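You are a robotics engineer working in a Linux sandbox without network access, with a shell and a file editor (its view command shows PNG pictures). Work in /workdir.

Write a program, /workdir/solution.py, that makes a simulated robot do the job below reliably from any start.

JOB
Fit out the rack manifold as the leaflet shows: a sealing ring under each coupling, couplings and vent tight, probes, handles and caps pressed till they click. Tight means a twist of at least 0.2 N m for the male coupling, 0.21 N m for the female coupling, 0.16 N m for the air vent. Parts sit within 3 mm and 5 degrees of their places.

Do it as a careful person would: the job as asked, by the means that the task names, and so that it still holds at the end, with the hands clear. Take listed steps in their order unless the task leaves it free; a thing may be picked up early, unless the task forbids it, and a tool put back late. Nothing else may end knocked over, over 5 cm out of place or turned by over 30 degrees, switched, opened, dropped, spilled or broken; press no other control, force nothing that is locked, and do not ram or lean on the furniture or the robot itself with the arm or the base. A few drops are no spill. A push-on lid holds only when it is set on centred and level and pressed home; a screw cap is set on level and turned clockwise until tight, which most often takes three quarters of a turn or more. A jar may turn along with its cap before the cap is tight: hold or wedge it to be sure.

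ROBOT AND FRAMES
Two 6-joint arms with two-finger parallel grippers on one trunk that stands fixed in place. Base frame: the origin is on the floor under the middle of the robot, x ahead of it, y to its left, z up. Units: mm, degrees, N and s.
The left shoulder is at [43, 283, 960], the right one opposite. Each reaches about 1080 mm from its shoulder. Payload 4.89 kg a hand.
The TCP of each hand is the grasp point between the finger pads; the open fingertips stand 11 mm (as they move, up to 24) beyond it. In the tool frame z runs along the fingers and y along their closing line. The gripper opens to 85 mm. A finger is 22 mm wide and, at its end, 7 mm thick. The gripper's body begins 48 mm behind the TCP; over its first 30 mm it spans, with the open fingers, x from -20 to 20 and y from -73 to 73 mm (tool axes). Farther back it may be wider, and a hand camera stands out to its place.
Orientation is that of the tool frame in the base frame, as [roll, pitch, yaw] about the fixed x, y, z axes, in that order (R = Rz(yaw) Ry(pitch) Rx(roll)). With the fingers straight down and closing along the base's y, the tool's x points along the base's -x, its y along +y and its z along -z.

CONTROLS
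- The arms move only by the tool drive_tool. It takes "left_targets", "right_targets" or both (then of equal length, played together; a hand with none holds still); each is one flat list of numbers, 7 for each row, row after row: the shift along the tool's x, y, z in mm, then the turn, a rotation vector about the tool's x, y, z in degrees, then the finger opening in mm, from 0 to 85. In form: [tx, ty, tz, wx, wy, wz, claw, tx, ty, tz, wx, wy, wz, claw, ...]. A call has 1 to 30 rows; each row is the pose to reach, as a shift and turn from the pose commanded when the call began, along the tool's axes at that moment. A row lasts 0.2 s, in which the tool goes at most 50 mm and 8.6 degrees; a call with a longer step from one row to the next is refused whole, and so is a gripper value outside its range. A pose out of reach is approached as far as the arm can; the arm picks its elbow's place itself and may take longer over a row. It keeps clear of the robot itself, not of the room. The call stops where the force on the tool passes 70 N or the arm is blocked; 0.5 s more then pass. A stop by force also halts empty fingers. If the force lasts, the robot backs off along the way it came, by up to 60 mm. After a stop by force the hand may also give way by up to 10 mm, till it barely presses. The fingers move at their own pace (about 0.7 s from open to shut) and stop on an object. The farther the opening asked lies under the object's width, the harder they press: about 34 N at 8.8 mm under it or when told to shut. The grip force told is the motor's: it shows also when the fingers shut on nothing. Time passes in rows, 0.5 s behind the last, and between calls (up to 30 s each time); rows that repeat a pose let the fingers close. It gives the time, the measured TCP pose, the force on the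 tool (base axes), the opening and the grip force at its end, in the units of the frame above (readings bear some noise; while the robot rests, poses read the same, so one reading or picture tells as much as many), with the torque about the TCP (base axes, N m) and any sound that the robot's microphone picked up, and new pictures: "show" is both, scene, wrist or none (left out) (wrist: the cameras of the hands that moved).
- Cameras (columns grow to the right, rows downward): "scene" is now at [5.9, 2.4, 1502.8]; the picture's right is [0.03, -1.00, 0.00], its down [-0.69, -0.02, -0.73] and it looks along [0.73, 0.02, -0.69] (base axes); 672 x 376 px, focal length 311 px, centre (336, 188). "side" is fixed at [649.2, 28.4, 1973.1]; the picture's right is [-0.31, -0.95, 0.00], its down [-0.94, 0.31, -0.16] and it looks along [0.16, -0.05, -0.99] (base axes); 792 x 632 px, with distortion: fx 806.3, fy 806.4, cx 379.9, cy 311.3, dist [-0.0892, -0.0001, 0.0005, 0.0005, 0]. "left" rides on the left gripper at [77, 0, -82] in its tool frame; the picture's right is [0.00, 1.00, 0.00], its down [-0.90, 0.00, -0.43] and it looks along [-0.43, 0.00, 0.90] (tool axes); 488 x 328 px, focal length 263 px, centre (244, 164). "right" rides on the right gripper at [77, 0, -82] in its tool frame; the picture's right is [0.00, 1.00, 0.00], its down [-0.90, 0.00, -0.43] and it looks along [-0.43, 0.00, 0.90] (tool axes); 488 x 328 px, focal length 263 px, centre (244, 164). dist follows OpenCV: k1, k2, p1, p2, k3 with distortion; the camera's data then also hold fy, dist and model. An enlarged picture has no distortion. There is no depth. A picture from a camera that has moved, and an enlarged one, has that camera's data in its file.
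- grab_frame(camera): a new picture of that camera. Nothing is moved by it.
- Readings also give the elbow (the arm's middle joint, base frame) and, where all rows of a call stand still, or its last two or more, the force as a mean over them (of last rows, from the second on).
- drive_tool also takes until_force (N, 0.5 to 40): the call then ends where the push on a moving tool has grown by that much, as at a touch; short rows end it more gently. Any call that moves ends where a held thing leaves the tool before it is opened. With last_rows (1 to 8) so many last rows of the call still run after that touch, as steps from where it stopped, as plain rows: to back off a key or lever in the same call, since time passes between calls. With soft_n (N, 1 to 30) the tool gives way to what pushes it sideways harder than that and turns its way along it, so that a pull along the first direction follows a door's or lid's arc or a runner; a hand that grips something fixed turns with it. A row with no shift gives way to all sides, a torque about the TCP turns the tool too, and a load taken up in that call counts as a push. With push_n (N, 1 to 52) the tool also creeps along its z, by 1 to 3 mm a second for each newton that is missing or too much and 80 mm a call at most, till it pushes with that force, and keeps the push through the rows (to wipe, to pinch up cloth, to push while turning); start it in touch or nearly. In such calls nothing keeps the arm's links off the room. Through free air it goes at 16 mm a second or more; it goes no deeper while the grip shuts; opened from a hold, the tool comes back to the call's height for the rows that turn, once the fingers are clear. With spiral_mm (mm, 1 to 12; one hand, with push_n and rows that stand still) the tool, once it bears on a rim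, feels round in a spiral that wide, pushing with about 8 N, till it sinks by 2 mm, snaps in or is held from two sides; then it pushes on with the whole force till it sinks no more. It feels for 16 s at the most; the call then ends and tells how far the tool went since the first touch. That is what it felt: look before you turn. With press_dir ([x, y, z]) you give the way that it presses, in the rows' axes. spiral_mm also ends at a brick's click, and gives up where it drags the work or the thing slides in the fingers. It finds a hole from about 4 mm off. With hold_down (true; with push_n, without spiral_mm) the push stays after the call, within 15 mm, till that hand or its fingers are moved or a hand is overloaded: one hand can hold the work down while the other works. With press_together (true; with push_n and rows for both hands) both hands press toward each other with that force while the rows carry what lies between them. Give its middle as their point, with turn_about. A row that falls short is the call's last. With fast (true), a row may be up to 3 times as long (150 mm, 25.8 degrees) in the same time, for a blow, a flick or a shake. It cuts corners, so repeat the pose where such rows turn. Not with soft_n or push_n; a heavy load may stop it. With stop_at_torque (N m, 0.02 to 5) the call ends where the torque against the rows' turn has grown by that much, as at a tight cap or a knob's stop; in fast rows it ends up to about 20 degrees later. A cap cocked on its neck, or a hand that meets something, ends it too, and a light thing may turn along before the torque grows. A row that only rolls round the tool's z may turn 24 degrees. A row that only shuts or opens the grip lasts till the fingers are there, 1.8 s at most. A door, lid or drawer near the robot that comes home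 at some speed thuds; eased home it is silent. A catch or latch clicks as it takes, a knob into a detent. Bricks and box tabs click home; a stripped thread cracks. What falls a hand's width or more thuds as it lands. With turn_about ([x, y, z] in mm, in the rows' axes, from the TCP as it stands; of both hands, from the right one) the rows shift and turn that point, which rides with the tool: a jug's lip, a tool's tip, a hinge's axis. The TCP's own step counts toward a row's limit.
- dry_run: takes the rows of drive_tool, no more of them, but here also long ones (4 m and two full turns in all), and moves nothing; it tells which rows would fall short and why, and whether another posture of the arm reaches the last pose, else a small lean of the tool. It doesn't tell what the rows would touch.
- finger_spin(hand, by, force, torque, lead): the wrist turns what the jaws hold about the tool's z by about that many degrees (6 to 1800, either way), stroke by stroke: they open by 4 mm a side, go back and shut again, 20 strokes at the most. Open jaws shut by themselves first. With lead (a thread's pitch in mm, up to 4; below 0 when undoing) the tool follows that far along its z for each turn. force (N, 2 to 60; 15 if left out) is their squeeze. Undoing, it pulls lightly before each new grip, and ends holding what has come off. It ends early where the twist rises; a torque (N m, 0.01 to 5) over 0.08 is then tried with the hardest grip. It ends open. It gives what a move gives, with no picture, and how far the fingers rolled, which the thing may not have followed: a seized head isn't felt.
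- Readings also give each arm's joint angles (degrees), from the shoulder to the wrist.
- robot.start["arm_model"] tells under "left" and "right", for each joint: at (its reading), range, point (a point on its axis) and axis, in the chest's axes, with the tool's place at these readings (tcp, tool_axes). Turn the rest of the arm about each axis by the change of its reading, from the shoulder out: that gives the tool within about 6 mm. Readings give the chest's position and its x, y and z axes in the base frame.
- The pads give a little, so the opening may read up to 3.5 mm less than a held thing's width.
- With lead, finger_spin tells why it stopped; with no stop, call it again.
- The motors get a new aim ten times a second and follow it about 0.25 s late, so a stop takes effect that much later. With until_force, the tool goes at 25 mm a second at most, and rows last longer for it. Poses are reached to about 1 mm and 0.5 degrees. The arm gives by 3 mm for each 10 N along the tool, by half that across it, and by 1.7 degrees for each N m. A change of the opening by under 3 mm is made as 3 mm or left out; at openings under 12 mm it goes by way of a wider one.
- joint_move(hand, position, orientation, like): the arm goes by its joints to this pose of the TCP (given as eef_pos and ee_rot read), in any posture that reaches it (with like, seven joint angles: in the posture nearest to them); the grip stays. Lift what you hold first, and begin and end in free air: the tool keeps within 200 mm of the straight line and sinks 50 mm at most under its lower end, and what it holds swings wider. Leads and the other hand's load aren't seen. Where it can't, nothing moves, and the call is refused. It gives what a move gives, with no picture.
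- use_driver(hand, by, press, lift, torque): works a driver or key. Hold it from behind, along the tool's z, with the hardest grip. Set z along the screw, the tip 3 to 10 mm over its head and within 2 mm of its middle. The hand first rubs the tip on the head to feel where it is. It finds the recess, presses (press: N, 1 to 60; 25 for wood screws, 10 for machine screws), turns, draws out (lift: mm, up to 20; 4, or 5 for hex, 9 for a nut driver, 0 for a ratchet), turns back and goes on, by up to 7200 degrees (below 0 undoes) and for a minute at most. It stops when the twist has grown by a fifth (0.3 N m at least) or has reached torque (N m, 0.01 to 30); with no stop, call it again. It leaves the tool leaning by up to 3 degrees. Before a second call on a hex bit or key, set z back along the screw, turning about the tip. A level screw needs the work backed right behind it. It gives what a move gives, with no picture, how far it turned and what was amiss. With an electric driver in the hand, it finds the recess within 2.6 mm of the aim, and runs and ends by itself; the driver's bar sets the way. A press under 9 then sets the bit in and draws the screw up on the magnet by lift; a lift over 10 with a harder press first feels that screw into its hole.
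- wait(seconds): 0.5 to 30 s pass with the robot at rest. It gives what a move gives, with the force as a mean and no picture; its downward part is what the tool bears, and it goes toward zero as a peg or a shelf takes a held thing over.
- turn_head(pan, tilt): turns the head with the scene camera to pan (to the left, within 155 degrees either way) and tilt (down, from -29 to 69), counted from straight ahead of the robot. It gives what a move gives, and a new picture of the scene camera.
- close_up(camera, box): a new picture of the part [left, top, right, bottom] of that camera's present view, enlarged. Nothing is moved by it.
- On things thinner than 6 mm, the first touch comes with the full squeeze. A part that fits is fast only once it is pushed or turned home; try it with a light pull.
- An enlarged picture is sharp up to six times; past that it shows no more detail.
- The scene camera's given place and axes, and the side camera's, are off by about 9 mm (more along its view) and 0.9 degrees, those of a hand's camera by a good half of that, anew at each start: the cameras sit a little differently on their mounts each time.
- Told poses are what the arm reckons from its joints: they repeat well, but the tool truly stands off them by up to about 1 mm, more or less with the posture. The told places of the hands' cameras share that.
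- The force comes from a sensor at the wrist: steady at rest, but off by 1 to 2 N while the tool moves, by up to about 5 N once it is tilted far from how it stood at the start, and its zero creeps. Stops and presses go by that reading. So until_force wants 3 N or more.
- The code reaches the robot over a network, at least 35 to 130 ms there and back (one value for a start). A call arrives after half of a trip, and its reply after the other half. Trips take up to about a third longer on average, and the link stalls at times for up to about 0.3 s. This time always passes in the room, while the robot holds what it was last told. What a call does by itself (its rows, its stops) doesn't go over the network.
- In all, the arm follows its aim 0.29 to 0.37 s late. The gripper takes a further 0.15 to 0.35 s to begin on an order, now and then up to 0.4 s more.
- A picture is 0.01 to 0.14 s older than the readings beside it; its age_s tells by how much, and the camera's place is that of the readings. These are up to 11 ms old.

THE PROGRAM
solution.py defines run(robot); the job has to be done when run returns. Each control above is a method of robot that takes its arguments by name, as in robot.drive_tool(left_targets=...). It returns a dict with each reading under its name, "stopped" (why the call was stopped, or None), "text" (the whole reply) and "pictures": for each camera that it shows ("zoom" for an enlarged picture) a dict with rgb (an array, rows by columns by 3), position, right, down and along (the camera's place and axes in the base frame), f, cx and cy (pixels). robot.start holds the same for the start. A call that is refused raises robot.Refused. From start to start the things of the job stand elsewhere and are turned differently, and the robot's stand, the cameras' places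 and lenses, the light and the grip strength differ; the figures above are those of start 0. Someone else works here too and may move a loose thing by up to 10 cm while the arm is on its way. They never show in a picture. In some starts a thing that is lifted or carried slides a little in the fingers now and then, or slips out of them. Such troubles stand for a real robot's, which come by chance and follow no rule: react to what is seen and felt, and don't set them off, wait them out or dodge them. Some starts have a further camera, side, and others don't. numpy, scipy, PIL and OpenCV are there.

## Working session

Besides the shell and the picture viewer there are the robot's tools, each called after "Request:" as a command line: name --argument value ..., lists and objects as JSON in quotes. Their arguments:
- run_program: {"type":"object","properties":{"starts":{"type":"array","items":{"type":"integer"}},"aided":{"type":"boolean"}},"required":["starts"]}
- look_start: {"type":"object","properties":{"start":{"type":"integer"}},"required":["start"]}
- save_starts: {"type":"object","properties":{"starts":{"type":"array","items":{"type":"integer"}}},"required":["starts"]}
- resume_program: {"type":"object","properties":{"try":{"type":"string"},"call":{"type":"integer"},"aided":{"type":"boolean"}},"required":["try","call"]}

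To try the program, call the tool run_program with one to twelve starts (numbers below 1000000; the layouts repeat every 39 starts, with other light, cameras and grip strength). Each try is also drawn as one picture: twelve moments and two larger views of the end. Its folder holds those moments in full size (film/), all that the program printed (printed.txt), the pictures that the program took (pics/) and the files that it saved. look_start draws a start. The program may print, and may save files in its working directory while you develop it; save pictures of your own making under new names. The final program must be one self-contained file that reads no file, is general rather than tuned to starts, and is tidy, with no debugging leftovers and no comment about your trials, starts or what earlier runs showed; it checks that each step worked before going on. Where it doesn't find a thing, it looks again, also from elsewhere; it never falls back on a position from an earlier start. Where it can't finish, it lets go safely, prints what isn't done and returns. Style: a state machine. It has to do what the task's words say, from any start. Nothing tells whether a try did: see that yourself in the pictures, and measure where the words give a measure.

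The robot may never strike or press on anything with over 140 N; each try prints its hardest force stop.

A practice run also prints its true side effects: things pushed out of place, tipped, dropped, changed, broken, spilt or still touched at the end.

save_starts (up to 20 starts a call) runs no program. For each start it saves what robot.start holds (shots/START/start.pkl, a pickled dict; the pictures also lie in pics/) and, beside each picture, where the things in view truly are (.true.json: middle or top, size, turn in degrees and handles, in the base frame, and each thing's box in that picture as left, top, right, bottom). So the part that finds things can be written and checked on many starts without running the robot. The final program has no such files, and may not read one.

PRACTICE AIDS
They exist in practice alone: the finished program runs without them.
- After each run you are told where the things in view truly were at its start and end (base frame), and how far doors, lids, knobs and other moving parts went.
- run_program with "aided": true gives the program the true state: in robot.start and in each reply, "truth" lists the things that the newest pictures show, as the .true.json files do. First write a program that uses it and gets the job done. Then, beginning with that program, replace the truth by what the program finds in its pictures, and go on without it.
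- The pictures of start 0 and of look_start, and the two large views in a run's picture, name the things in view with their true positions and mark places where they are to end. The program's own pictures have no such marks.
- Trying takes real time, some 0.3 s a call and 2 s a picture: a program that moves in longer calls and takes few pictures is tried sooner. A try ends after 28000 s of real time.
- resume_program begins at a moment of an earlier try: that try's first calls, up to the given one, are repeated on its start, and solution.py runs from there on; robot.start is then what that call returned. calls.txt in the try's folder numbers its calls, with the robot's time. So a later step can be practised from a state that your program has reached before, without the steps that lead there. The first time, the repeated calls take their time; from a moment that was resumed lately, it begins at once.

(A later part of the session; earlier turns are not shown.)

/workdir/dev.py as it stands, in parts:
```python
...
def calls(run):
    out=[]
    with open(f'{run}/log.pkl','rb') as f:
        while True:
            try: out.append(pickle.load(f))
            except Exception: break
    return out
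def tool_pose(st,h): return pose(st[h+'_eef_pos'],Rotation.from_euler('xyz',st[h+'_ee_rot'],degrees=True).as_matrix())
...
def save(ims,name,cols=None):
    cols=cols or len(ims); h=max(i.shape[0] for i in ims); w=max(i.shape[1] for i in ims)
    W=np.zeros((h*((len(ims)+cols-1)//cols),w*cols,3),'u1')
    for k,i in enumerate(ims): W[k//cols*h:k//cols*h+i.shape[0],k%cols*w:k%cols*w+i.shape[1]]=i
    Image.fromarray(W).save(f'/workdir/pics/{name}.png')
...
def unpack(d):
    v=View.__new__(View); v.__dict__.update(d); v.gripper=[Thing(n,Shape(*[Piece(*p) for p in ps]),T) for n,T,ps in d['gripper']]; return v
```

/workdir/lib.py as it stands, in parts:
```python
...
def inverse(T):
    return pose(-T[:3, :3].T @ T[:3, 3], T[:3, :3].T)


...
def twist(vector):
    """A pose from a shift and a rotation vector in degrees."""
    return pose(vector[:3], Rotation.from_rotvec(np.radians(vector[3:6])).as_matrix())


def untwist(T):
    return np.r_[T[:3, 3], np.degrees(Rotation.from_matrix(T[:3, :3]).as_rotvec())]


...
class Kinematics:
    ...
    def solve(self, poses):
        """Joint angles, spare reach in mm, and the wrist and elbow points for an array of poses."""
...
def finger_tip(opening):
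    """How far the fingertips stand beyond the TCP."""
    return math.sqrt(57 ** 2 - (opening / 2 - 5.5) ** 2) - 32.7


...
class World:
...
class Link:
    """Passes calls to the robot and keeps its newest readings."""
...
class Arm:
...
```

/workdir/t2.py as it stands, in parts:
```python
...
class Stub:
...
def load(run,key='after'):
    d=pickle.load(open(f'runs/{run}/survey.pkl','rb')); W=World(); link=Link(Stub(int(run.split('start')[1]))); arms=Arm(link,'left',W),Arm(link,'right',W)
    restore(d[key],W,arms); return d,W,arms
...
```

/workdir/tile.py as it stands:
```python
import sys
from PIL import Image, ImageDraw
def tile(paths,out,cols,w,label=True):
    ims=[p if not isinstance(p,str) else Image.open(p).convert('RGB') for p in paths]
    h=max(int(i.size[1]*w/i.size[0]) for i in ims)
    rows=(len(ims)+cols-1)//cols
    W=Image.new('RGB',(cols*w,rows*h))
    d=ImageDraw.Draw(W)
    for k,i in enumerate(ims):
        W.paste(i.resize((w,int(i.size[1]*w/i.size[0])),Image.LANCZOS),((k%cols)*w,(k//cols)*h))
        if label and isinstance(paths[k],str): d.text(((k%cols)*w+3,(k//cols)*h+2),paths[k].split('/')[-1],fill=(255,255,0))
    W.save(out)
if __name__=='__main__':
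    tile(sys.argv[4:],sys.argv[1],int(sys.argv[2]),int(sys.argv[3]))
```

View /workdir/start0/pics/000_side.png

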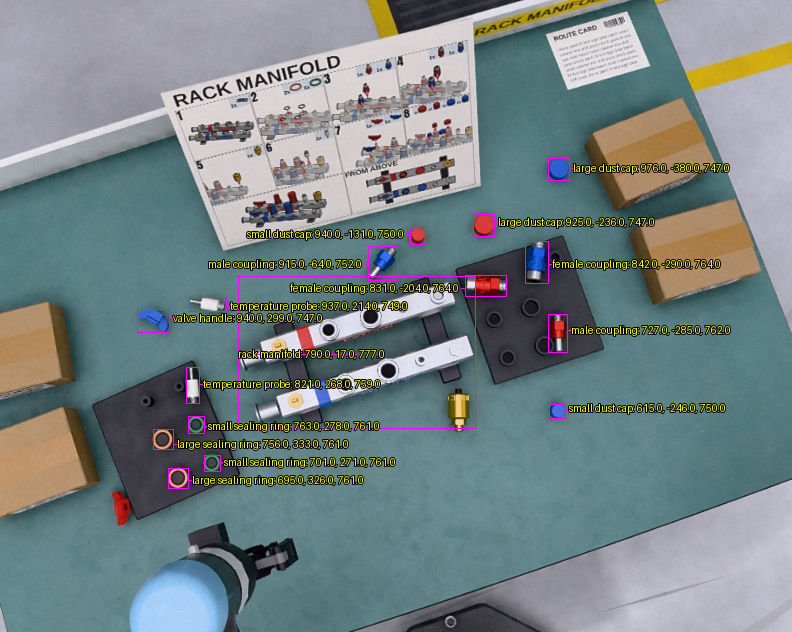

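View /workdir/pics/lay0.png

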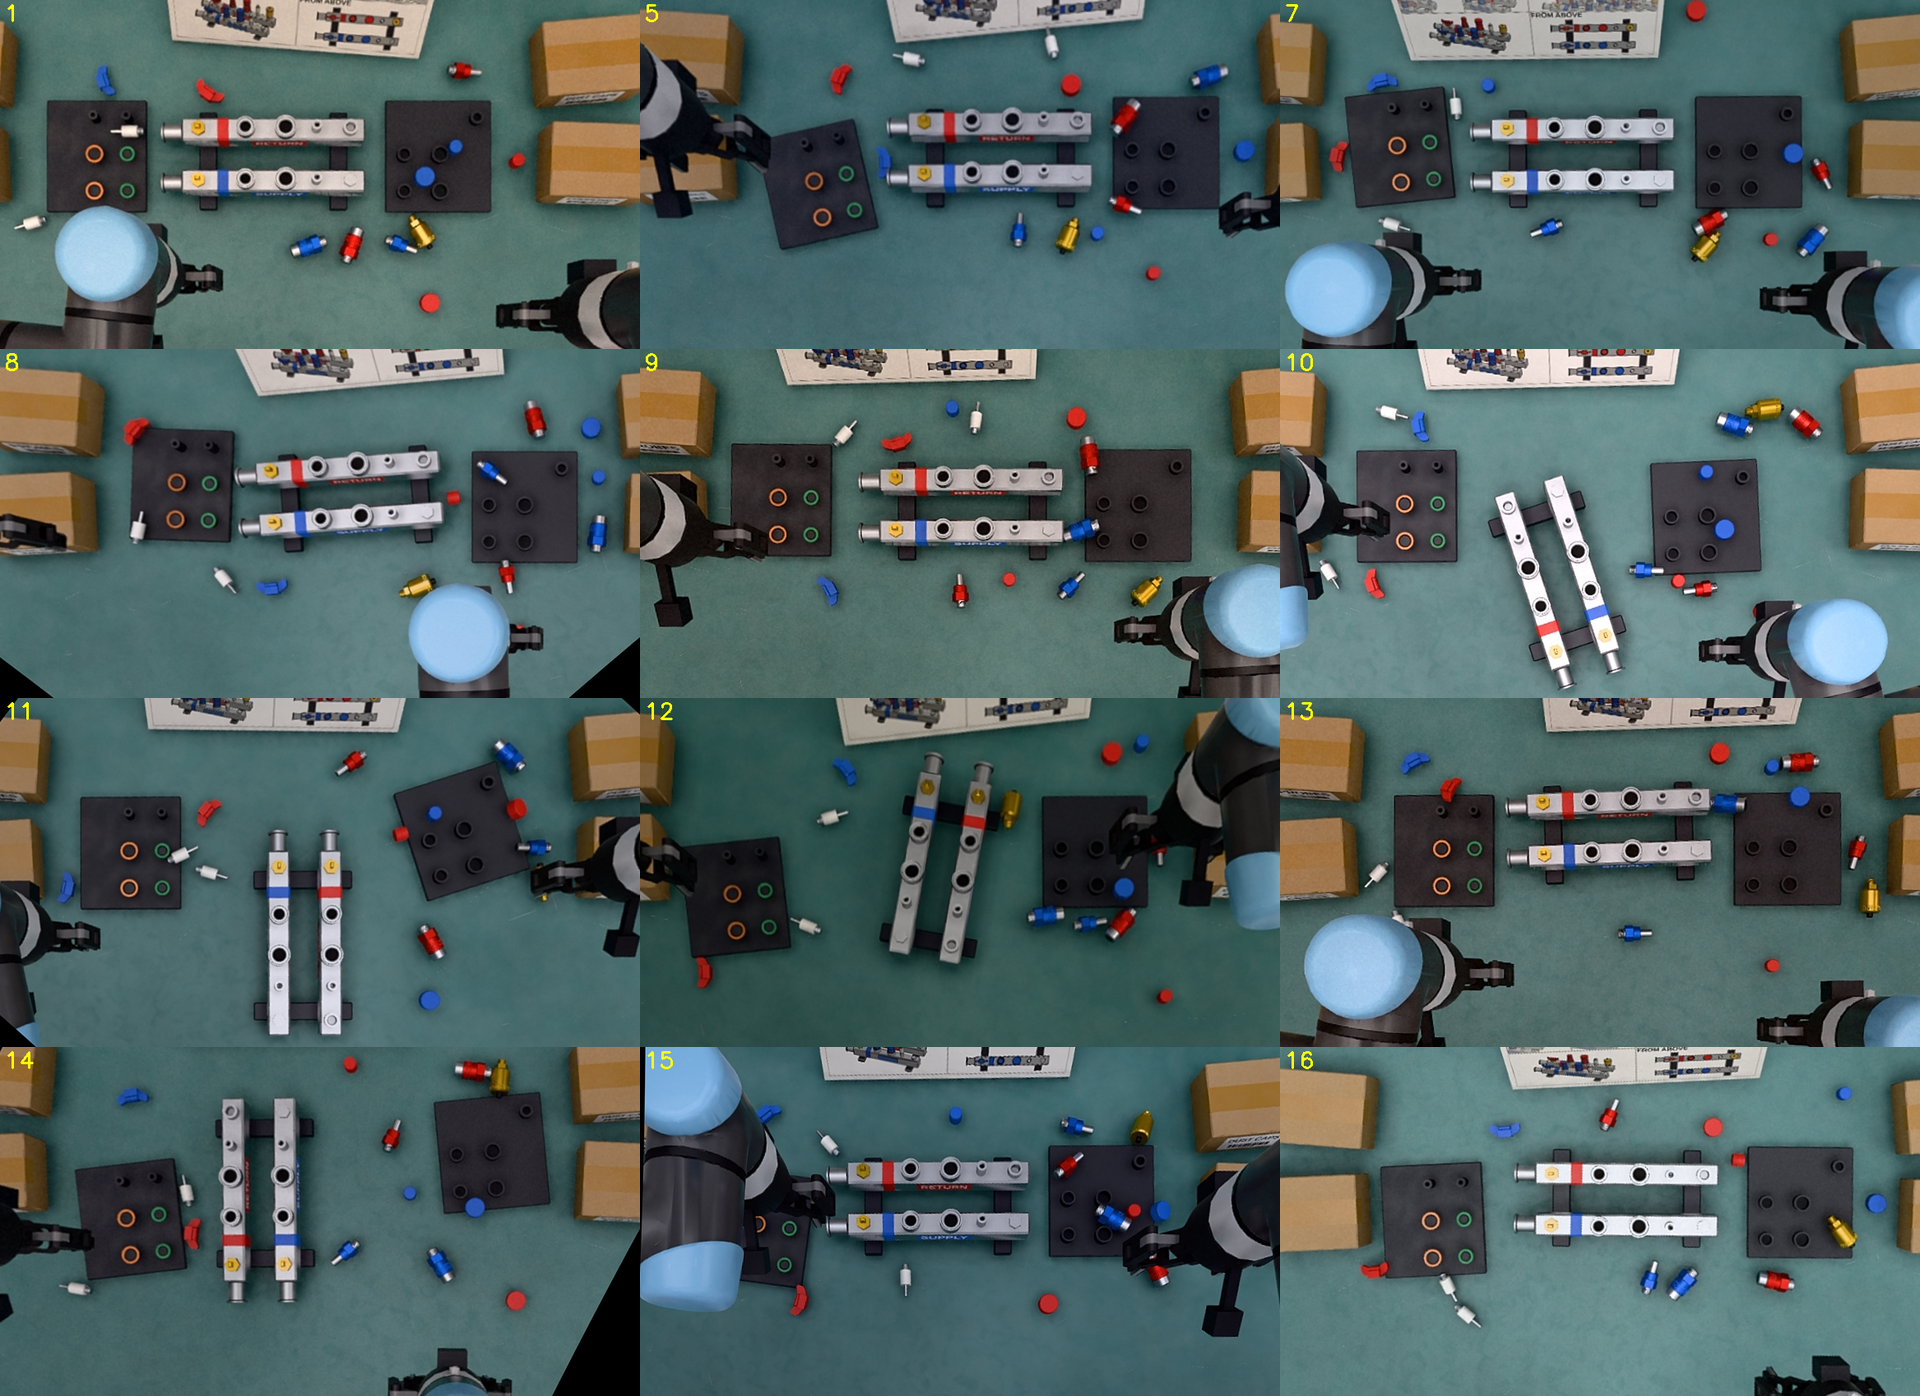

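```bash
cd /workdir && nproc && free -g && ls pics | head -50 && ls runs runs/017_start0 && cat fake.py && cat t3.py | head -40
```

```text
2
               total        used        free      shared  buff/cache   available
Mem:               3           0           3           0           0           3
Swap:              0           0           0
cal7.pkl
cal8.pkl
lay0.png
lay1.png
lay2.png
m1.png
m2.png
ov0.png
ov21.png
ov5.png
parts0.pkl
runs:
003_start0
004_start0
005_start0
006_start0
007_start0
008_start0
009_start0
010_start0
011_start0
011_start21
011_start5
012_start0
012_start15
013_start0
014_start0
015_start0
016_start0
017_start0

runs/017_start0:
calls.txt
film
film.png
log.pkl
pics
printed.txt
solution.py
state624.pkl
state686.pkl
"""kinematic dry check of an experiment: fake.py START"""
import sys, pickle, runpy, os, numpy as np
from lib import *
class Fake:
    class Refused(Exception): pass
    def __init__(s,n):
        s.start=pickle.load(open(f'/workdir/shots/{n}/start.pkl','rb')); s.st={k:v for k,v in s.start.items() if k!='pictures'}
    def drive_tool(s,**kw):
        for h in ('left','right'):
            if h+'_targets' in kw:
                r=np.array(kw[h+'_targets']).reshape(-1,7); T=pose(s.st[h+'_eef_pos'],Rotation.from_euler('xyz',s.st[h+'_ee_rot'],degrees=True).as_matrix())@twist(r[-1])
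                s.st[h+'_eef_pos']=list(T[:3,3]); s.st[h+'_ee_rot']=list(Rotation.from_matrix(T[:3,:3]).as_euler('xyz',degrees=True)); s.st[h+'_opening']=r[-1,6]
                if '-v' in sys.argv: print(h,T[:3,3].round())
        return dict(s.st)
    def grab_frame(s,camera): return {'pictures':{camera:s.start['pictures'][camera]}}
    def close_up(s,camera,box): return {'pictures':{'zoom':s.start['pictures'][camera]}}
    def __getattr__(s,n): return lambda **kw: dict(s.st)
os.chdir('/tmp'); runpy.run_path('/workdir/solution.py')['run'](Fake(int(sys.argv[1])))
from t2 import *
for n in range(39):
    t=json.load(open(glob.glob(f'shots/{n}/pics/*scene.true.json')[0]))
    t=t if isinstance(t,list) else t.get('things',t)
    m=[x for x in t if 'manifold' in x['name']]
    if not m: print(n,'no'); continue
    m=m[0]; c=m.get('centre',m.get('middle')); M=flat_pose(c[0],c[1],740,m.get('yaw',m.get('turn')))
    W=World(); link=Link(Stub(n)); arms=Arm(link,'left',W),Arm(link,'right',W)
    out=[]
    for name,ports,h in (('male',MALE_PORTS,(110,150)),('fem',FEMALE_PORTS,(110,150)),('vent',{0:VENT_PORT},(110,150)),('well',WELLS,(130,150)),('valve',VALVES,(85,130))):
        sl=[]
        for p in ports.values():
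            P=apply(M,(p.x,p.y,0))
            sl.append(max(min(a.model.solve(pose(P+z*EZ,frame(-EZ,EY)))[1] for z in h) for a in arms))
        out.append(f'{name} {min(sl):.0f}')
    if any(float(o.split()[1])<25 for o in out): print(n,c[:2],m.get('yaw'),out)
a=arms[0]
for z in (750,800,850,900,950,1000): print(z,[max(r for r in range(700,1200,2) if a.model.solve(pose((60+r,420,z),turn(EY,-t)@frame(-EZ,EY)))[1]>5) for t in (0,3,5,10,20,30,45)])
```

```bash
cd /workdir && cat > /tmp/a.py <<'E'
from dev import *
for r in ('011_start0','011_start21','011_start5','012_start0','012_start15'):
    c=calls('runs/'+r); print(r,round(c[0][3]['real']%100000),round(c[-1][3]['real']%100000),c[-1][3].get('clock'))
import collections
S=collections.Counter(); H=collections.Counter(); K=collections.Counter()
for r in glob.glob('runs/01*'):
    try: c=calls(r)
    except Exception: continue
    for n,name,kw,rep in c:
        if rep.get('stopped'): S[(name,rep['stopped'][:150])]+=1
        if rep.get('heard'): H[str(rep['heard'])]+=1
        for k in rep: 
            if not k.startswith(('left','right')): K[k]+=1
for k,v in S.items(): print(v,k)
print(H); print(K)
c=calls('runs/017_start0')
for n,name,kw,rep in c:
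    if 'spiral_mm' in kw or rep.get('heard'): print(n,name,{k:v for k,v in kw.items() if 'targets' not in k},rep['text'].split('head pan')[-1][:600])
E
PYTHONPATH=. python3 /tmp/a.py; python3 -c "
import json;print(json.dumps(json.load(open('shots/8/pics/000_scene.true.json')))[:900])"
```

```text
{"time_s": 0.0, "things": [{"name": "rack manifold", "centre": [811.0, -27.0, 777.0], "size": [334.0, 165.0, 74.0], "yaw": -86.0, "tilt": 0, "foot_top_z": [740.0, 814.0], "box": [283, 161, 375, 202]}, {"name": "small sealing ring", "centre": [773.0, 199.0, 761.0], "size": [24.0, 24.0, 3.0], "yaw": -92.0, "tilt": 0, "foot_top_z": [760.0, 763.0]}, {"name": "large sealing ring", "centre": [775.0, 254.0, 761.0], "size": [29.0, 29.0, 3.0], "yaw": -92.0, "tilt": 0, "foot_top_z": [760.0, 763.0]}, {"name": "small sealing ring", "centre": [835.0, 197.0, 761.0], "size": [24.0, 24.0, 3.0], "yaw": -92.0, "tilt": 0, "foot_top_z": [760.0, 763.0]}, {"name": "large sealing ring", "centre": [837.0, 252.0, 761.0], "size": [29.0, 29.0, 3.0], "yaw": -92.0, "tilt": 0, "foot_top_z": [760.0, 763.0]}, {"name": "male coupling", "centre": [853.0, -276.0, 762.0], "size": [24.0, 28.0, 57.0], "yaw": -125.0, "tilt": Traceback (most recent call last):
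  File "/tmp/a.py", line 1, in <module>
    from dev import *
  File "/workdir/dev.py", line 4, in <module>
    from lib import *
  File "/workdir/lib.py", line 8, in <module>
    import cv2
ModuleNotFoundError: No module named 'cv2'
```

```bash
cd /workdir && echo $PYTHONPATH; cp /tmp/a.py ./a_tmp.py && python3 a_tmp.py
```

```text
011_start0 70868 70972 156.9
011_start21 70869 70955 126.1
011_start5 70869 70962 137.7
012_start0 71993 72191 246.9
012_start15 71994 72235 256.6
2 ('drive_tool', "stopped in row 7 (right hand): the force on the tool changed by as much as was asked; the commanded pose now lies on the row's line, as far along as t")
1 ('drive_tool', "stopped in row 18 (right hand): the force on the tool changed by as much as was asked; the commanded pose now lies on the row's line, as far along as ")
2 ('drive_tool', "stopped in row 4 (right hand): the force on the tool changed by as much as was asked; the commanded pose now lies on the row's line, as far along as t")
1 ('drive_tool', 'stopped in row 2 (left hand): the held thing left the tool; the commanded pose is now the measured one')
5 ('drive_tool', "stopped in row 9 (left hand): the force on the tool changed by as much as was asked; the commanded pose now lies on the row's line, as far along as th")
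2 ('drive_tool', "stopped in row 7 (left hand): the force on the tool changed by as much as was asked; the commanded pose now lies on the row's line, as far along as th")
3 ('drive_tool', 'stopped in row 2 (left hand): it sank and bears again, or is held from two sides; the commanded pose is now the measured one')
3 ('drive_tool', "stopped in row 8 (left hand): the force on the tool changed by as much as was asked; the commanded pose now lies on the row's line, as far along as th")
1 ('drive_tool', "stopped in row 13 (left hand): the force on the tool changed by as much as was asked; the commanded pose now lies on the row's line, as far along as t")
2 ('drive_tool', "stopped in row 4 (left hand): the force on the tool changed by as much as was asked; the commanded pose now lies on the row's line, as far along as th")
1 ('drive_tool', "stopped in row 22 (left hand): the force on the tool changed by as much as was asked; the commanded pose now lies on the row's line, as far along as t")
3 ('drive_tool', "stopped in row 8 (right hand): the force on the tool changed by as much as was asked; the commanded pose now lies on the row's line, as far along as t")
2 ('drive_tool', "stopped in row 9 (right hand): the force on the tool changed by as much as was asked; the commanded pose now lies on the row's line, as far along as t")
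2 ('finger_spin', 'the twist at the wrist rose to the torque asked for')
1 ('drive_tool', "stopped in row 10 (left hand): the force on the tool changed by as much as was asked; the commanded pose now lies on the row's line, as far along as t")
1 ('drive_tool', "stopped in row 18 (left hand): the force on the tool changed by as much as was asked; the commanded pose now lies on the row's line, as far along as t")
1 ('drive_tool', "stopped in row 5 (left hand): the force on the tool changed by as much as was asked; the commanded pose now lies on the row's line, as far along as th")
4 ('finger_spin', 'the jaws are shut, and hold nothing')
1 ('drive_tool', "stopped in row 12 (right hand): the force on the tool changed by as much as was asked; the commanded pose now lies on the row's line, as far along as ")
Counter({'snap': 5})
Counter({'stopped': 1410, 'text': 1410, 'pictures': 1410, 'real': 1308, 'clock': 785, 'chest position': 785, 'chest axes': 785, 'head pan, tilt': 785, 'truth': 636, 'taken': 101, '6.00 times; it has an f, cx and cy of its own': 26, '1.39 times; it has an f, cx and cy of its own': 20, '2.37 times; it has an f, cx and cy of its own': 19, '2.44 times; it has an f, cx and cy of its own': 16, '1.30 times; it has an f, cx and cy of its own': 16, '1.49 times; it has an f, cx and cy of its own': 13, '1.43 times; it has an f, cx and cy of its own': 12, '2.38 times; it has an f, cx and cy of its own': 12, 'arm_model': 11, '2.43 times; it has an f, cx and cy of its own': 11, '5.99 times; it has an f, cx and cy of its own': 11, '1.45 times; it has an f, cx and cy of its own': 10, 'fingers rolled': 8, 'strokes': 8, '2.47 times; it has an f, cx and cy of its own': 7, '1.28 times; it has an f, cx and cy of its own': 6, '2.48 times; it has an f, cx and cy of its own':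 6, '2.55 times; it has an f, cx and cy of its own': 6, 'heard': 5, '2.35 times; it has an f, cx and cy of its own': 5, 'stopped in row 9 (left hand)': 5, '3.88 times; it has an f, cx and cy of its own': 5, '2.33 times; it has an f, cx and cy of its own': 5, '2.42 times; it has an f, cx and cy of its own': 4, 'stopped in row 2 (left hand)': 4, '4.03 times; it has an f, cx and cy of its own': 4, '4.84 times; it has an f, cx and cy of its own': 4, '2.36 times; it has an f, cx and cy of its own': 4, '3.84 times; it has an f, cx and cy of its own': 4, '1.36 times; it has an f, cx and cy of its own': 4, '4.41 times; it has an f, cx and cy of its own': 4, '4.09 times; it has an f, cx and cy of its own': 4, '2.45 times; it has an f, cx and cy of its own': 4, '5.19 times; it has an f, cx and cy of its own': 4, '3.03 times; it has an f, cx and cy of its own': 4, '4.59 times; it has an f, cx and cy of its own': 3, '4.42 times; it has an f, cx and cy of its own': 3, '5.97 times; it has an f, cx and cy of its own': 3, '4.16 times; it has an f, cx and cy of its own': 3, '1.50 times; it has an f, cx and cy of its own': 3, 'the left tool went since the first touch': 3, '2.34 times; it has an f, cx and cy of its own': 3, 'stopped in row 8 (left hand)': 3, '3.85 times; it has an f, cx and cy of its own': 3, '3.87 times; it has an f, cx and cy of its own': 3, '1.34 times; it has an f, cx and cy of its own': 3, '1.40 times; it has an f, cx and cy of its own': 3, '3.01 times; it has an f, cx and cy of its own': 3, 'stopped in row 8 (right hand)': 3, '2.12 times; it has an f, cx and cy of its own': 3, '2.21 times; it has an f, cx and cy of its own': 3, '3.48 times; it has an f, cx and cy of its own': 3, '4.38 times; it has an f, cx and cy of its own': 3, '5.05 times; it has an f, cx and cy of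 its own': 3, '4.86 times; it has an f, cx and cy of its own': 3, '4.80 times; it has an f, cx and cy of its own': 3, '3.42 times; it has an f, cx and cy of its own': 3, '1.27 times; it has an f, cx and cy of its own': 3, '4.92 times; it has an f, cx and cy of its own': 3, '2.03 times; it has an f, cx and cy of its own': 3, '2.40 times; it has an f, cx and cy of its own': 3, '5.67 times; it has an f, cx and cy of its own': 3, '2.32 times; it has an f, cx and cy of its own': 2, '3.39 times; it has an f, cx and cy of its own': 2, '5.55 times; it has an f, cx and cy of its own': 2, 'stopped in row 7 (right hand)': 2, 'stopped in row 4 (right hand)': 2, '4.71 times; it has an f, cx and cy of its own': 2, '4.52 times; it has an f, cx and cy of its own': 2, '5.48 times; it has an f, cx and cy of its own': 2, '4.24 times; it has an f, cx and cy of its own': 2, '5.66 times; it has an f, cx and cy of its own': 2, '5.16 times; it has an f, cx and cy of its own': 2, '4.55 times; it has an f, cx and cy of its own': 2, '4.82 times; it has an f, cx and cy of its own': 2, '5.17 times; it has an f, cx and cy of its own': 2, 'stopped in row 7 (left hand)': 2, '2.50 times; it has an f, cx and cy of its own': 2, 'stopped in row 4 (left hand)': 2, '2.14 times; it has an f, cx and cy of its own': 2, '3.23 times; it has an f, cx and cy of its own': 2, '4.45 times; it has an f, cx and cy of its own': 2, '4.46 times; it has an f, cx and cy of its own': 2, '3.90 times; it has an f, cx and cy of its own': 2, '5.56 times; it has an f, cx and cy of its own': 2, '1.35 times; it has an f, cx and cy of its own': 2, '4.30 times; it has an f, cx and cy of its own': 2, '1.33 times; it has an f, cx and cy of its own': 2, '2.19 times; it has an f, cx and cy of its own': 2, '2.53 times; it has an f, cx and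 cy of its own': 2, '2.61 times; it has an f, cx and cy of its own': 2, '2.30 times; it has an f, cx and cy of its own': 2, '2.27 times; it has an f, cx and cy of its own': 2, '2.41 times; it has an f, cx and cy of its own': 2, '2.39 times; it has an f, cx and cy of its own': 2, '3.92 times; it has an f, cx and cy of its own': 2, '3.93 times; it has an f, cx and cy of its own': 2, '4.44 times; it has an f, cx and cy of its own': 2, '5.44 times; it has an f, cx and cy of its own': 2, '5.58 times; it has an f, cx and cy of its own': 2, '5.46 times; it has an f, cx and cy of its own': 2, '3.86 times; it has an f, cx and cy of its own': 2, '4.43 times; it has an f, cx and cy of its own': 2, '5.75 times; it has an f, cx and cy of its own': 2, '4.53 times; it has an f, cx and cy of its own': 2, 'stopped in row 9 (right hand)': 2, '5.73 times; it has an f, cx and cy of its own': 2, '2.68 times; it has an f, cx and cy of its own': 2, '2.31 times; it has an f, cx and cy of its own': 2, '2.66 times; it has an f, cx and cy of its own': 2, '2.23 times; it has an f, cx and cy of its own': 2, '2.60 times; it has an f, cx and cy of its own': 2, '3.52 times; it has an f, cx and cy of its own': 2, 'stopped in row 18 (right hand)': 1, '3.40 times; it has an f, cx and cy of its own': 1, '4.11 times; it has an f, cx and cy of its own': 1, '3.69 times; it has an f, cx and cy of its own': 1, '3.78 times; it has an f, cx and cy of its own': 1, '5.89 times; it has an f, cx and cy of its own': 1, '5.60 times; it has an f, cx and cy of its own': 1, '4.00 times; it has an f, cx and cy of its own': 1, '3.55 times; it has an f, cx and cy of its own': 1, '3.82 times; it has an f, cx and cy of its own': 1, '3.41 times; it has an f, cx and cy of its own': 1, '1.37 times; it has an f, cx and cy of its own':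 1, '5.80 times; it has an f, cx and cy of its own': 1, '4.60 times; it has an f, cx and cy of its own': 1, '4.65 times; it has an f, cx and cy of its own': 1, '4.54 times; it has an f, cx and cy of its own': 1, '4.51 times; it has an f, cx and cy of its own': 1, 'stopped in row 13 (left hand)': 1, '2.26 times; it has an f, cx and cy of its own': 1, '2.09 times; it has an f, cx and cy of its own': 1, 'stopped in row 22 (left hand)': 1, '4.39 times; it has an f, cx and cy of its own': 1, '4.62 times; it has an f, cx and cy of its own': 1, '3.75 times; it has an f, cx and cy of its own': 1, '5.62 times; it has an f, cx and cy of its own': 1, '3.66 times; it has an f, cx and cy of its own': 1, '4.33 times; it has an f, cx and cy of its own': 1, '4.56 times; it has an f, cx and cy of its own': 1, '3.17 times; it has an f, cx and cy of its own': 1, '5.26 times; it has an f, cx and cy of its own': 1, '4.77 times; it has an f, cx and cy of its own': 1, '3.95 times; it has an f, cx and cy of its own': 1, '4.98 times; it has an f, cx and cy of its own': 1, '4.74 times; it has an f, cx and cy of its own': 1, '5.10 times; it has an f, cx and cy of its own': 1, '3.26 times; it has an f, cx and cy of its own': 1, '5.27 times; it has an f, cx and cy of its own': 1, '5.32 times; it has an f, cx and cy of its own': 1, '4.06 times; it has an f, cx and cy of its own': 1, '2.10 times; it has an f, cx and cy of its own': 1, '2.78 times; it has an f, cx and cy of its own': 1, '2.11 times; it has an f, cx and cy of its own': 1, '2.87 times; it has an f, cx and cy of its own': 1, '2.29 times; it has an f, cx and cy of its own': 1, '2.28 times; it has an f, cx and cy of its own': 1, '2.63 times; it has an f, cx and cy of its own': 1, '4.61 times; it has an f, cx and cy of its own': 1, '3.71 times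; it has an f, cx and cy of its own': 1, '5.45 times; it has an f, cx and cy of its own': 1, '3.56 times; it has an f, cx and cy of its own': 1, '4.27 times; it has an f, cx and cy of its own': 1, '3.72 times; it has an f, cx and cy of its own': 1, '3.32 times; it has an f, cx and cy of its own': 1, '4.40 times; it has an f, cx and cy of its own': 1, '4.48 times; it has an f, cx and cy of its own': 1, '4.17 times; it has an f, cx and cy of its own': 1, '5.01 times; it has an f, cx and cy of its own': 1, '5.30 times; it has an f, cx and cy of its own': 1, '5.52 times; it has an f, cx and cy of its own': 1, '3.14 times; it has an f, cx and cy of its own': 1, '3.28 times; it has an f, cx and cy of its own': 1, '5.64 times; it has an f, cx and cy of its own': 1, '4.18 times; it has an f, cx and cy of its own': 1, '3.89 times; it has an f, cx and cy of its own': 1, '5.72 times; it has an f, cx and cy of its own': 1, '4.02 times; it has an f, cx and cy of its own': 1, '4.14 times; it has an f, cx and cy of its own': 1, '1.42 times; it has an f, cx and cy of its own': 1, '5.57 times; it has an f, cx and cy of its own': 1, '5.77 times; it has an f, cx and cy of its own': 1, '5.33 times; it has an f, cx and cy of its own': 1, '4.36 times; it has an f, cx and cy of its own': 1, '4.69 times; it has an f, cx and cy of its own': 1, '4.97 times; it has an f, cx and cy of its own': 1, '5.74 times; it has an f, cx and cy of its own': 1, '5.85 times; it has an f, cx and cy of its own': 1, '5.04 times; it has an f, cx and cy of its own': 1, '5.08 times; it has an f, cx and cy of its own': 1, '4.01 times; it has an f, cx and cy of its own': 1, '4.08 times; it has an f, cx and cy of its own': 1, '4.87 times; it has an f, cx and cy of its own': 1, '4.15 times; it has an f, cx and cy of its own':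 1, '3.43 times; it has an f, cx and cy of its own': 1, '1.31 times; it has an f, cx and cy of its own': 1, '5.35 times; it has an f, cx and cy of its own': 1, '5.79 times; it has an f, cx and cy of its own': 1, '4.37 times; it has an f, cx and cy of its own': 1, '4.70 times; it has an f, cx and cy of its own': 1, '4.99 times; it has an f, cx and cy of its own': 1, '5.43 times; it has an f, cx and cy of its own': 1, '3.22 times; it has an f, cx and cy of its own': 1, '5.86 times; it has an f, cx and cy of its own': 1, '2.15 times; it has an f, cx and cy of its own': 1, '2.25 times; it has an f, cx and cy of its own': 1, '2.73 times; it has an f, cx and cy of its own': 1, '2.49 times; it has an f, cx and cy of its own': 1, '2.52 times; it has an f, cx and cy of its own': 1, '2.54 times; it has an f, cx and cy of its own': 1, '2.16 times; it has an f, cx and cy of its own': 1, 'stopped in row 10 (left hand)': 1, 'stopped in row 18 (left hand)': 1, 'stopped in row 5 (left hand)': 1, '2.51 times; it has an f, cx and cy of its own': 1, '2.01 times; it has an f, cx and cy of its own': 1, '2.05 times; it has an f, cx and cy of its own': 1, '3.96 times; it has an f, cx and cy of its own': 1, '3.02 times; it has an f, cx and cy of its own': 1, '5.37 times; it has an f, cx and cy of its own': 1, '4.90 times; it has an f, cx and cy of its own': 1, '5.13 times; it has an f, cx and cy of its own': 1, '5.96 times; it has an f, cx and cy of its own': 1, '5.00 times; it has an f, cx and cy of its own': 1, '5.68 times; it has an f, cx and cy of its own': 1, '2.56 times; it has an f, cx and cy of its own': 1, '2.46 times; it has an f, cx and cy of its own': 1, '5.22 times; it has an f, cx and cy of its own': 1, '2.02 times; it has an f, cx and cy of its own': 1, '2.20 times; it has an f,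 cx and cy of its own': 1, '5.54 times; it has an f, cx and cy of its own': 1, 'stopped in row 12 (right hand)': 1})
596 drive_tool {'push_n': 10, 'spiral_mm': 4, 'press_dir': [-0.03141075907812829, -0.0034889289894659524, 0.9995004710297251]} , tilt: [1.5, 43.3]
stopped in row 2 (left hand): it sank and bears again, or is held from two sides; the commanded pose is now the measured one
597 drive_tool {'push_n': 35} , tilt: [1.5, 43.3]
heard: snap
626 drive_tool {'push_n': 10, 'spiral_mm': 4, 'press_dir': [0.7693995550468951, 6.938893903907228e-17, 0.6387678175155976]} , tilt: [1.5, 43.3]
stopped in row 2 (left hand): it sank and bears again, or is held from two sides; the commanded pose is now the measured one
634 drive_tool {'push_n': 45} , tilt: [1.5, 43.3]
heard: snap
688 drive_tool {'push_n': 10, 'spiral_mm': 4, 'press_dir': [-0.7671651518152995, 1.6653345369377348e-16, 0.6414496315691579]} , tilt: [1.5, 43.3]
stopped in row 2 (left hand): it sank and bears again, or is held from two sides; the commanded pose is now the measured one
695 drive_tool {'push_n': 30} , tilt: [1.5, 43.3]
heard: snap
```

Request:
run_program --starts '[6,8]' --aided true

```text
start 6: the program ran to its end; ended at 142 s after 98 calls; force stops 0; side effects: none; picture: runs/018_start6/film.png
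truly, at the start (base frame, mm): rack manifold middle [813.0, 44.0, 777.0], turned -22.0 degrees; small sealing ring middle [775.0, 312.0, 761.0], turned -96.0 degrees; large sealing ring middle [781.0, 366.0, 761.0], turned -96.0 degrees; small sealing ring middle [837.0, 305.0, 761.0], turned -96.0 degrees; large sealing ring middle [842.0, 360.0, 761.0], turned -96.0 degrees; male coupling middle [929.0, -142.0, 762.0], turned 125.0 degrees; small dust cap middle [874.0, -127.0, 750.0], turned 10.0 degrees; female coupling middle [824.0, -107.0, 755.0], turned 60.0 degrees; large dust cap middle [590.0, -249.0, 747.0], turned 99.0 degrees; temperature probe middle [783.0, 212.0, 749.0], turned -117.0 degrees; valve handle middle [829.0, 462.0, 747.0], turned 177.0 degrees; male coupling middle [789.0, -293.0, 762.0], turned -51.0 degrees; small dust cap middle [807.0, -359.0, 750.0], turned 84.0 degrees; female coupling middle [981.0, -307.0, 754.0], turned -21.0 degrees; large dust cap middle [700.0, -292.0, 747.0], turned -100.0 degrees; temperature probe middle [688.0, 314.0, 749.0], turned 71.0 degrees
truly, at the end (base frame, mm): rack manifold middle [745.0, 37.0, 777.0], turned -23.0 degrees; small sealing ring middle [775.0, 312.0, 761.0], turned -96.0 degrees; large sealing ring middle [781.0, 366.0, 761.0], turned -96.0 degrees; small sealing ring middle [837.0, 305.0, 761.0], turned -96.0 degrees; large sealing ring middle [842.0, 360.0, 761.0], turned -96.0 degrees; male coupling middle [929.0, -142.0, 762.0], turned 125.0 degrees; small dust cap middle [874.0, -127.0, 750.0], turned 10.0 degrees; female coupling middle [824.0, -107.0, 755.0], turned 61.0 degrees; large dust cap middle [590.0, -249.0, 747.0], turned 99.0 degrees; temperature probe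 middle [783.0, 212.0, 749.0], turned -117.0 degrees; valve handle middle [829.0, 462.0, 747.0], turned 177.0 degrees; male coupling middle [789.0, -293.0, 762.0], turned -51.0 degrees; small dust cap middle [807.0, -359.0, 750.0], turned 84.0 degrees; female coupling middle [981.0, -307.0, 754.0], turned -21.0 degrees; large dust cap middle [700.0, -292.0, 747.0], turned -100.0 degrees; temperature probe middle [688.0, 314.0, 749.0], turned 71.0 degrees

start 8: the program crashed; ended at 132 s after 97 calls; force stops 0; side effects: none; picture: runs/018_start8/film.png
truly, at the start (base frame, mm): rack manifold middle [811.0, -27.0, 777.0], turned -86.0 degrees; small sealing ring middle [773.0, 199.0, 761.0], turned -92.0 degrees; large sealing ring middle [775.0, 254.0, 761.0], turned -92.0 degrees; small sealing ring middle [835.0, 197.0, 761.0], turned -92.0 degrees; large sealing ring middle [837.0, 252.0, 761.0], turned -92.0 degrees; male coupling middle [853.0, -276.0, 762.0], turned -125.0 degrees; small dust cap middle [849.0, -455.0, 750.0], turned 32.0 degrees; female coupling middle [752.0, -453.0, 754.0], turned 173.0 degrees; large dust cap middle [934.0, -442.0, 747.0], turned 95.0 degrees; temperature probe middle [673.0, 176.0, 749.0], turned 40.0 degrees; valve handle middle [662.0, 97.0, 747.0], turned 97.0 degrees; male coupling middle [681.0, -301.0, 753.0], turned 127.0 degrees; small dust cap middle [815.0, -210.0, 751.0], turned -170.0 degrees; female coupling middle [945.0, -347.0, 754.0], turned -165.0 degrees; large dust cap middle [582.0, -320.0, 747.0], turned 144.0 degrees; temperature probe middle [762.0, 317.0, 759.0], turned 167.0 degrees
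truly, at the end (base frame, mm): rack manifold middle [811.0, -27.0, 777.0], turned -86.0 degrees; small sealing ring middle [773.0, 199.0, 761.0], turned -92.0 degrees; large sealing ring middle [775.0, 254.0, 761.0], turned -92.0 degrees; small sealing ring middle [835.0, 197.0, 761.0], turned -92.0 degrees; large sealing ring middle [837.0, 252.0, 761.0], turned -92.0 degrees; male coupling middle [853.0, -276.0, 762.0], turned -125.0 degrees; small dust cap middle [849.0, -455.0, 750.0], turned 32.0 degrees; female coupling middle [752.0, -453.0, 754.0], turned 173.0 degrees; large dust cap middle [934.0, -442.0, 747.0], turned 95.0 degrees; temperature probe middle [673.0, 176.0, 749.0], turned 40.0 degrees; valve handle middle [662.0, 97.0, 747.0], turned 97.0 degrees; male coupling middle [681.0, -301.0, 753.0], turned 127.0 degrees; small dust cap middle [815.0, -210.0, 751.0], turned -170.0 degrees; female coupling middle [945.0, -347.0, 754.0], turned -165.0 degrees; large dust cap middle [582.0, -320.0, 747.0], turned 144.0 degrees; temperature probe middle [762.0, 317.0, 759.0], turned 167.0 degrees
Traceback (most recent call last):
  File "solution.py", line 1873, in run
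    R.travel(shifted(T,60*EZ),54); log(R.feel(T,7)); log(R.set_claw(27),R.force)
    ~~~~~~~~^^^^^^^^^^^^^^^^^^^^^
  File "solution.py", line 1194, in travel
    stop = self.drive(rows + [goal], claw)["stopped"]
           ~~~~~~~~~~^^^^^^^^^^^^^^^^^^^^^
  File "solution.py", line 1089, in drive
    reply = self.link.call("drive_tool", **{f"{self.name}_targets": targets}, **options)
  File "solution.py", line 991, in call
    raise Setback(f"{control} was refused: {refusal}") from None
<run_path>.Setback: drive_tool was refused: row 1 steps farther than a row can; nothing moved
```

```bash
cd /workdir && cat runs/018_start6/debug.txt runs/018_start8/debug.txt && cat > t9.py <<'E'
from dev import *
vs=[unpack(d) for d in pickle.load(open('runs/018_start8/cap.pkl','rb'))]
save([v.rgb for v in vs],'m1',3)
c=calls('runs/018_start8')
for n,name,kw,r in c[-4:]: print(n,name,r.get('stopped'),r.get('right_eef_pos'),r.get('right_joint angles'))
E
python3 t9.py
```

```text
  44 calibrated left 23 miss 0.24 [-3.99 -0.48  2.06  0.47 -0.04  0.42] level 739.3 [812.55  44.81 739.27] -21.89
  87 calibrated right 25 miss 0.19 [ 5.78 -2.27  0.13  0.5  -0.09  0.23] level 738.6 [812.9   46.14 738.57] -21.99
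  88 [('rack manifold', [813.0, 44.0, 777.0], -22.0, 0)]
  88 []
  90 False
  91 36.0 [-1.4 -1.4  0.9]
  92 None [13.   1.4  0.2] [ 0.01 -0.19 -0.5 ] 36.0
  93 None [12.4 -1.1  0.3] [-0.09 -0.19 -0.65] 36.0
  94 None [11.5  1.3  0.5] [-0.03 -0.37 -0.52] 36.0
  95 None [10.7  0.1  0.5] [-0.23 -0.26 -0.57] 36.0
  45 calibrated left 25 miss 0.18 [-3.31 -0.89  1.49  0.34  0.34  0.41] level 738.9 [811.36 -26.09 738.87] -86.12
  89 calibrated right 25 miss 0.15 [-3.49  0.6   4.79  0.18  0.44  0.22] level 737.6 [809.35 -27.31 737.57] -85.84
  90 [('rack manifold', [811.0, -27.0, 777.0], -86.0, 0)]
  90 [('small dust cap', [815.0, -210.0, 751.0], -170.0, 90)]
93 drive_tool None [777.0, -222.3, 842.0] [8.3, 40.1, 0.0, 86.0, 138.2, 100.0, -4.6]
94 drive_tool None [768.3, -143.7, 960.5] [27.2, 45.6, 0.0, 73.0, 122.7, 151.4, -88.2]
95 close_up None None None
96 drive_tool None [775.9, -94.4, 1032.9] [19.2, 39.5, 0.0, 55.3, 100.4, 105.0, 47.4]
```

View /workdir/pics/m1.png

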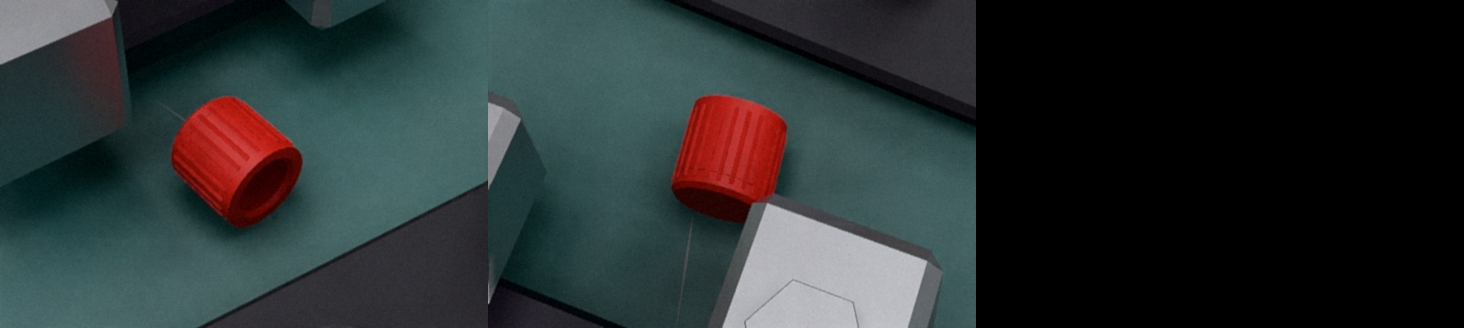

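```bash
cd /workdir && cat > t9.py <<'E'
from dev import *
c=calls('runs/018_start8')
for n,name,kw,r in c[-5:]:
    if name=='drive_tool':
        t=np.array(kw['right_targets']).reshape(-1,7); print(n,len(t),t[-1],repr(r['text'].split('head pan')[-1][20:400]),r['clock'])
        prev=[x for x in c if x[0]<n and 'right_eef_pos' in x[3]][-1][3]
        print('  miss',untwist(inverse(tool_pose(prev,'right')@twist(t[-1]))@tool_pose(r,'right')))
for run in ('018_start8','018_start6','012_start0','012_start15'):
    c=calls('runs/'+run)
    for k,(n,name,kw,r) in enumerate(c):
        if name=='wait':
            h='left' if 'left_targets' in c[k-1][2] else 'right'; print(run,h,r[h+'_eef_pos'],c[k-1][3][h+'_eef_pos'][2],'tip z %.1f'%(r[h+'_eef_pos'][2]-finger_tip(0)),r[h+'_ft_force'],r[h+'_opening'])
E
python3 t9.py
```

```text
93 25 [  61.04  -29.36   39.17   68.33  -50.4  -121.6    85.  ] '' 122.8
  miss [ 0.52  0.07  0.13 -0.29 -0.   -0.14]
94 21 [  -1.47   95.17   22.01   44.19   40.63 -103.83   85.  ] '' 126.5
  miss [146.54   2.39 -57.48  -1.06  -3.34   6.55]
96 23 [ 41.19 -35.74 -68.56 -57.37 -16.12 133.76  54.  ] '' 131.9
  miss [ 0.34  0.19 -0.27  0.17 -0.11  0.07]
018_start8 left [765.1, 37.0, 815.9] 815.9 tip z 791.9 [0.4, -0.4, 0.0] 0.0
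018_start8 right [859.7, -136.8, 814.6] 814.6 tip z 790.6 [0.2, 0.4, 0.5] 0.0
018_start6 left [767.1, 108.0, 816.3] 816.3 tip z 792.3 [1.1, 0.7, 0.9] 0.0
018_start6 right [766.9, 110.2, 815.6] 815.6 tip z 791.6 [0.1, 0.4, 0.4] 0.0
012_start0 left [748.4, -70.0, 838.3] 838.3 tip z 814.3 [-0.4, -0.1, 1.1] 0.0
012_start0 right [748.4, -67.7, 838.1] 838.1 tip z 814.1 [1.4, 0.0, 0.8] 0.0
012_start15 left [747.9, -20.2, 837.9] 837.9 tip z 813.9 [-0.3, 0.0, 0.3] 0.0
012_start15 right [748.1, -17.2, 838.4] 838.4 tip z 814.4 [0.1, -0.5, 0.1] 0.0
```

```bash
cd /workdir && tail -5 runs/018_start8/calls.txt | cut -c1-300; cat > t9.py <<'E'
from t2 import *
c=calls('runs/018_start8')
W=World(); link=Link(Stub(8)); R=Arm(link,'right',W)
for n,name,kw,r in c[-6:]:
    if name=='drive_tool':
        t=np.array(kw['right_targets']).reshape(-1,7)
        prev=[x for x in c if x[0]<n and 'right_eef_pos' in x[3]][-1][3]
        P=np.array([tool_pose(prev,'right')@twist(x) for x in t]); print(n,r['text'][-200:].replace('\n','|'))
        print(R.model.solve(P)[0][::4].round(),r['right_joint angles'],R.model.solve(tool_pose(r,'right'))[0])
E
python3 t9.py
```

```text
92 116.7 s close_up
93 122.8 s drive_tool
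94 126.5 s drive_tool
95 126.5 s close_up
96 131.9 s drive_tool
91 1221.9]|right joints allow a turn about the tool's z of: [60.0, -290.0]|chest position: [-0.1, -0.2, 959.9]|chest axes: [[1.0, 0.0, 0.0], [0.0, 1.0, 0.0], [0.0, 0.0, 1.0]]|head pan, tilt: [-3.1, 44.7]
[[  9.  56.  50. 107.  87.  12.]
 [  3.  52.  62. 121.  74.  35.]
 [ -3.  49.  74. 134.  60.  58.]
 [ -9.  45.  87. 147.  47.  81.]
 [-15.  42.  99. 161.  34. 104.]
 [-18.  44. 105. 171.  27. 115.]] [-18.5, 52.0, 0.0, 103.2, 178.3, 27.2, 115.8] [-18.46  51.95 103.25 178.28  27.24 115.74]
93 right joints allow a turn about the tool's z of: [180.0, -170.0]|chest position: [-0.1, -0.1, 959.9]|chest axes: [[1.0, 0.0, 0.0], [0.0, 1.0, -0.0001], [0.0, 0.0001, 1.0]]|head pan, tilt: [-3.1, 44.7]
[[-18.  47. 104. 174.  27. 116.]
 [-18.  32. 104. 159.  27. 116.]
 [-13.  34. 100. 155.  42.  92.]
 [ -8.  35.  97. 151.  56.  68.]
 [ -2.  37.  93. 146.  71.  44.]
 [  3.  39.  89. 142.  86.  20.]
 [  8.  40.  86. 138. 100.  -4.]] [8.3, 40.1, 0.0, 86.0, 138.2, 100.0, -4.6] [  8.32  40.11  85.93 138.06  99.98  -4.56]
94 es)|right joints allow a turn about the tool's z of: [110.0, 0.0]|chest position: [0.0, -0.2, 959.9]|chest axes: [[1.0, 0.0, -0.0001], [0.0, 1.0, 0.0], [0.0001, 0.0, 1.0]]|head pan, tilt: [-3.1, 44.7]
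[[ 10.  40.  85. 137. 104. -11.]
 [ 15.  42.  81. 133. 118. -34.]
 [ 20.  44.  78. 129. 133. -58.]
 [ 26.  45.  74. 125. 147. -82.]
 [ 28.  49.  74. 127. 155. -94.]
 [ 29.  60.  74. 138. 155. -94.]] [27.2, 45.6, 0.0, 73.0, 122.7, 151.4, -88.2] [ 27.25  45.73  72.85 122.6  151.39 -88.12]
96 287.9]|right joints allow a turn about the tool's z of: [120.0, -220.0]|chest position: [-0.1, -0.2, 959.9]|chest axes: [[1.0, 0.0, 0.0], [0.0, 1.0, 0.0], [0.0, 0.0, 1.0]]|head pan, tilt: [-3.1, 44.7]
[[ 27.  43.  72. 120. 151. -88.]
 [ 26.  39.  69. 113. 149. -82.]
 [ 25.  39.  66. 111. 139. -54.]
 [ 23.  39.  63. 108. 129. -25.]
 [ 22.  39.  60. 105. 120.   4.]
 [ 20.  39.  57. 102. 110.  33.]] [19.2, 39.5, 0.0, 55.3, 100.4, 105.0, 47.4] [ 19.29  39.52  55.16 100.29 105.09  47.55]
```

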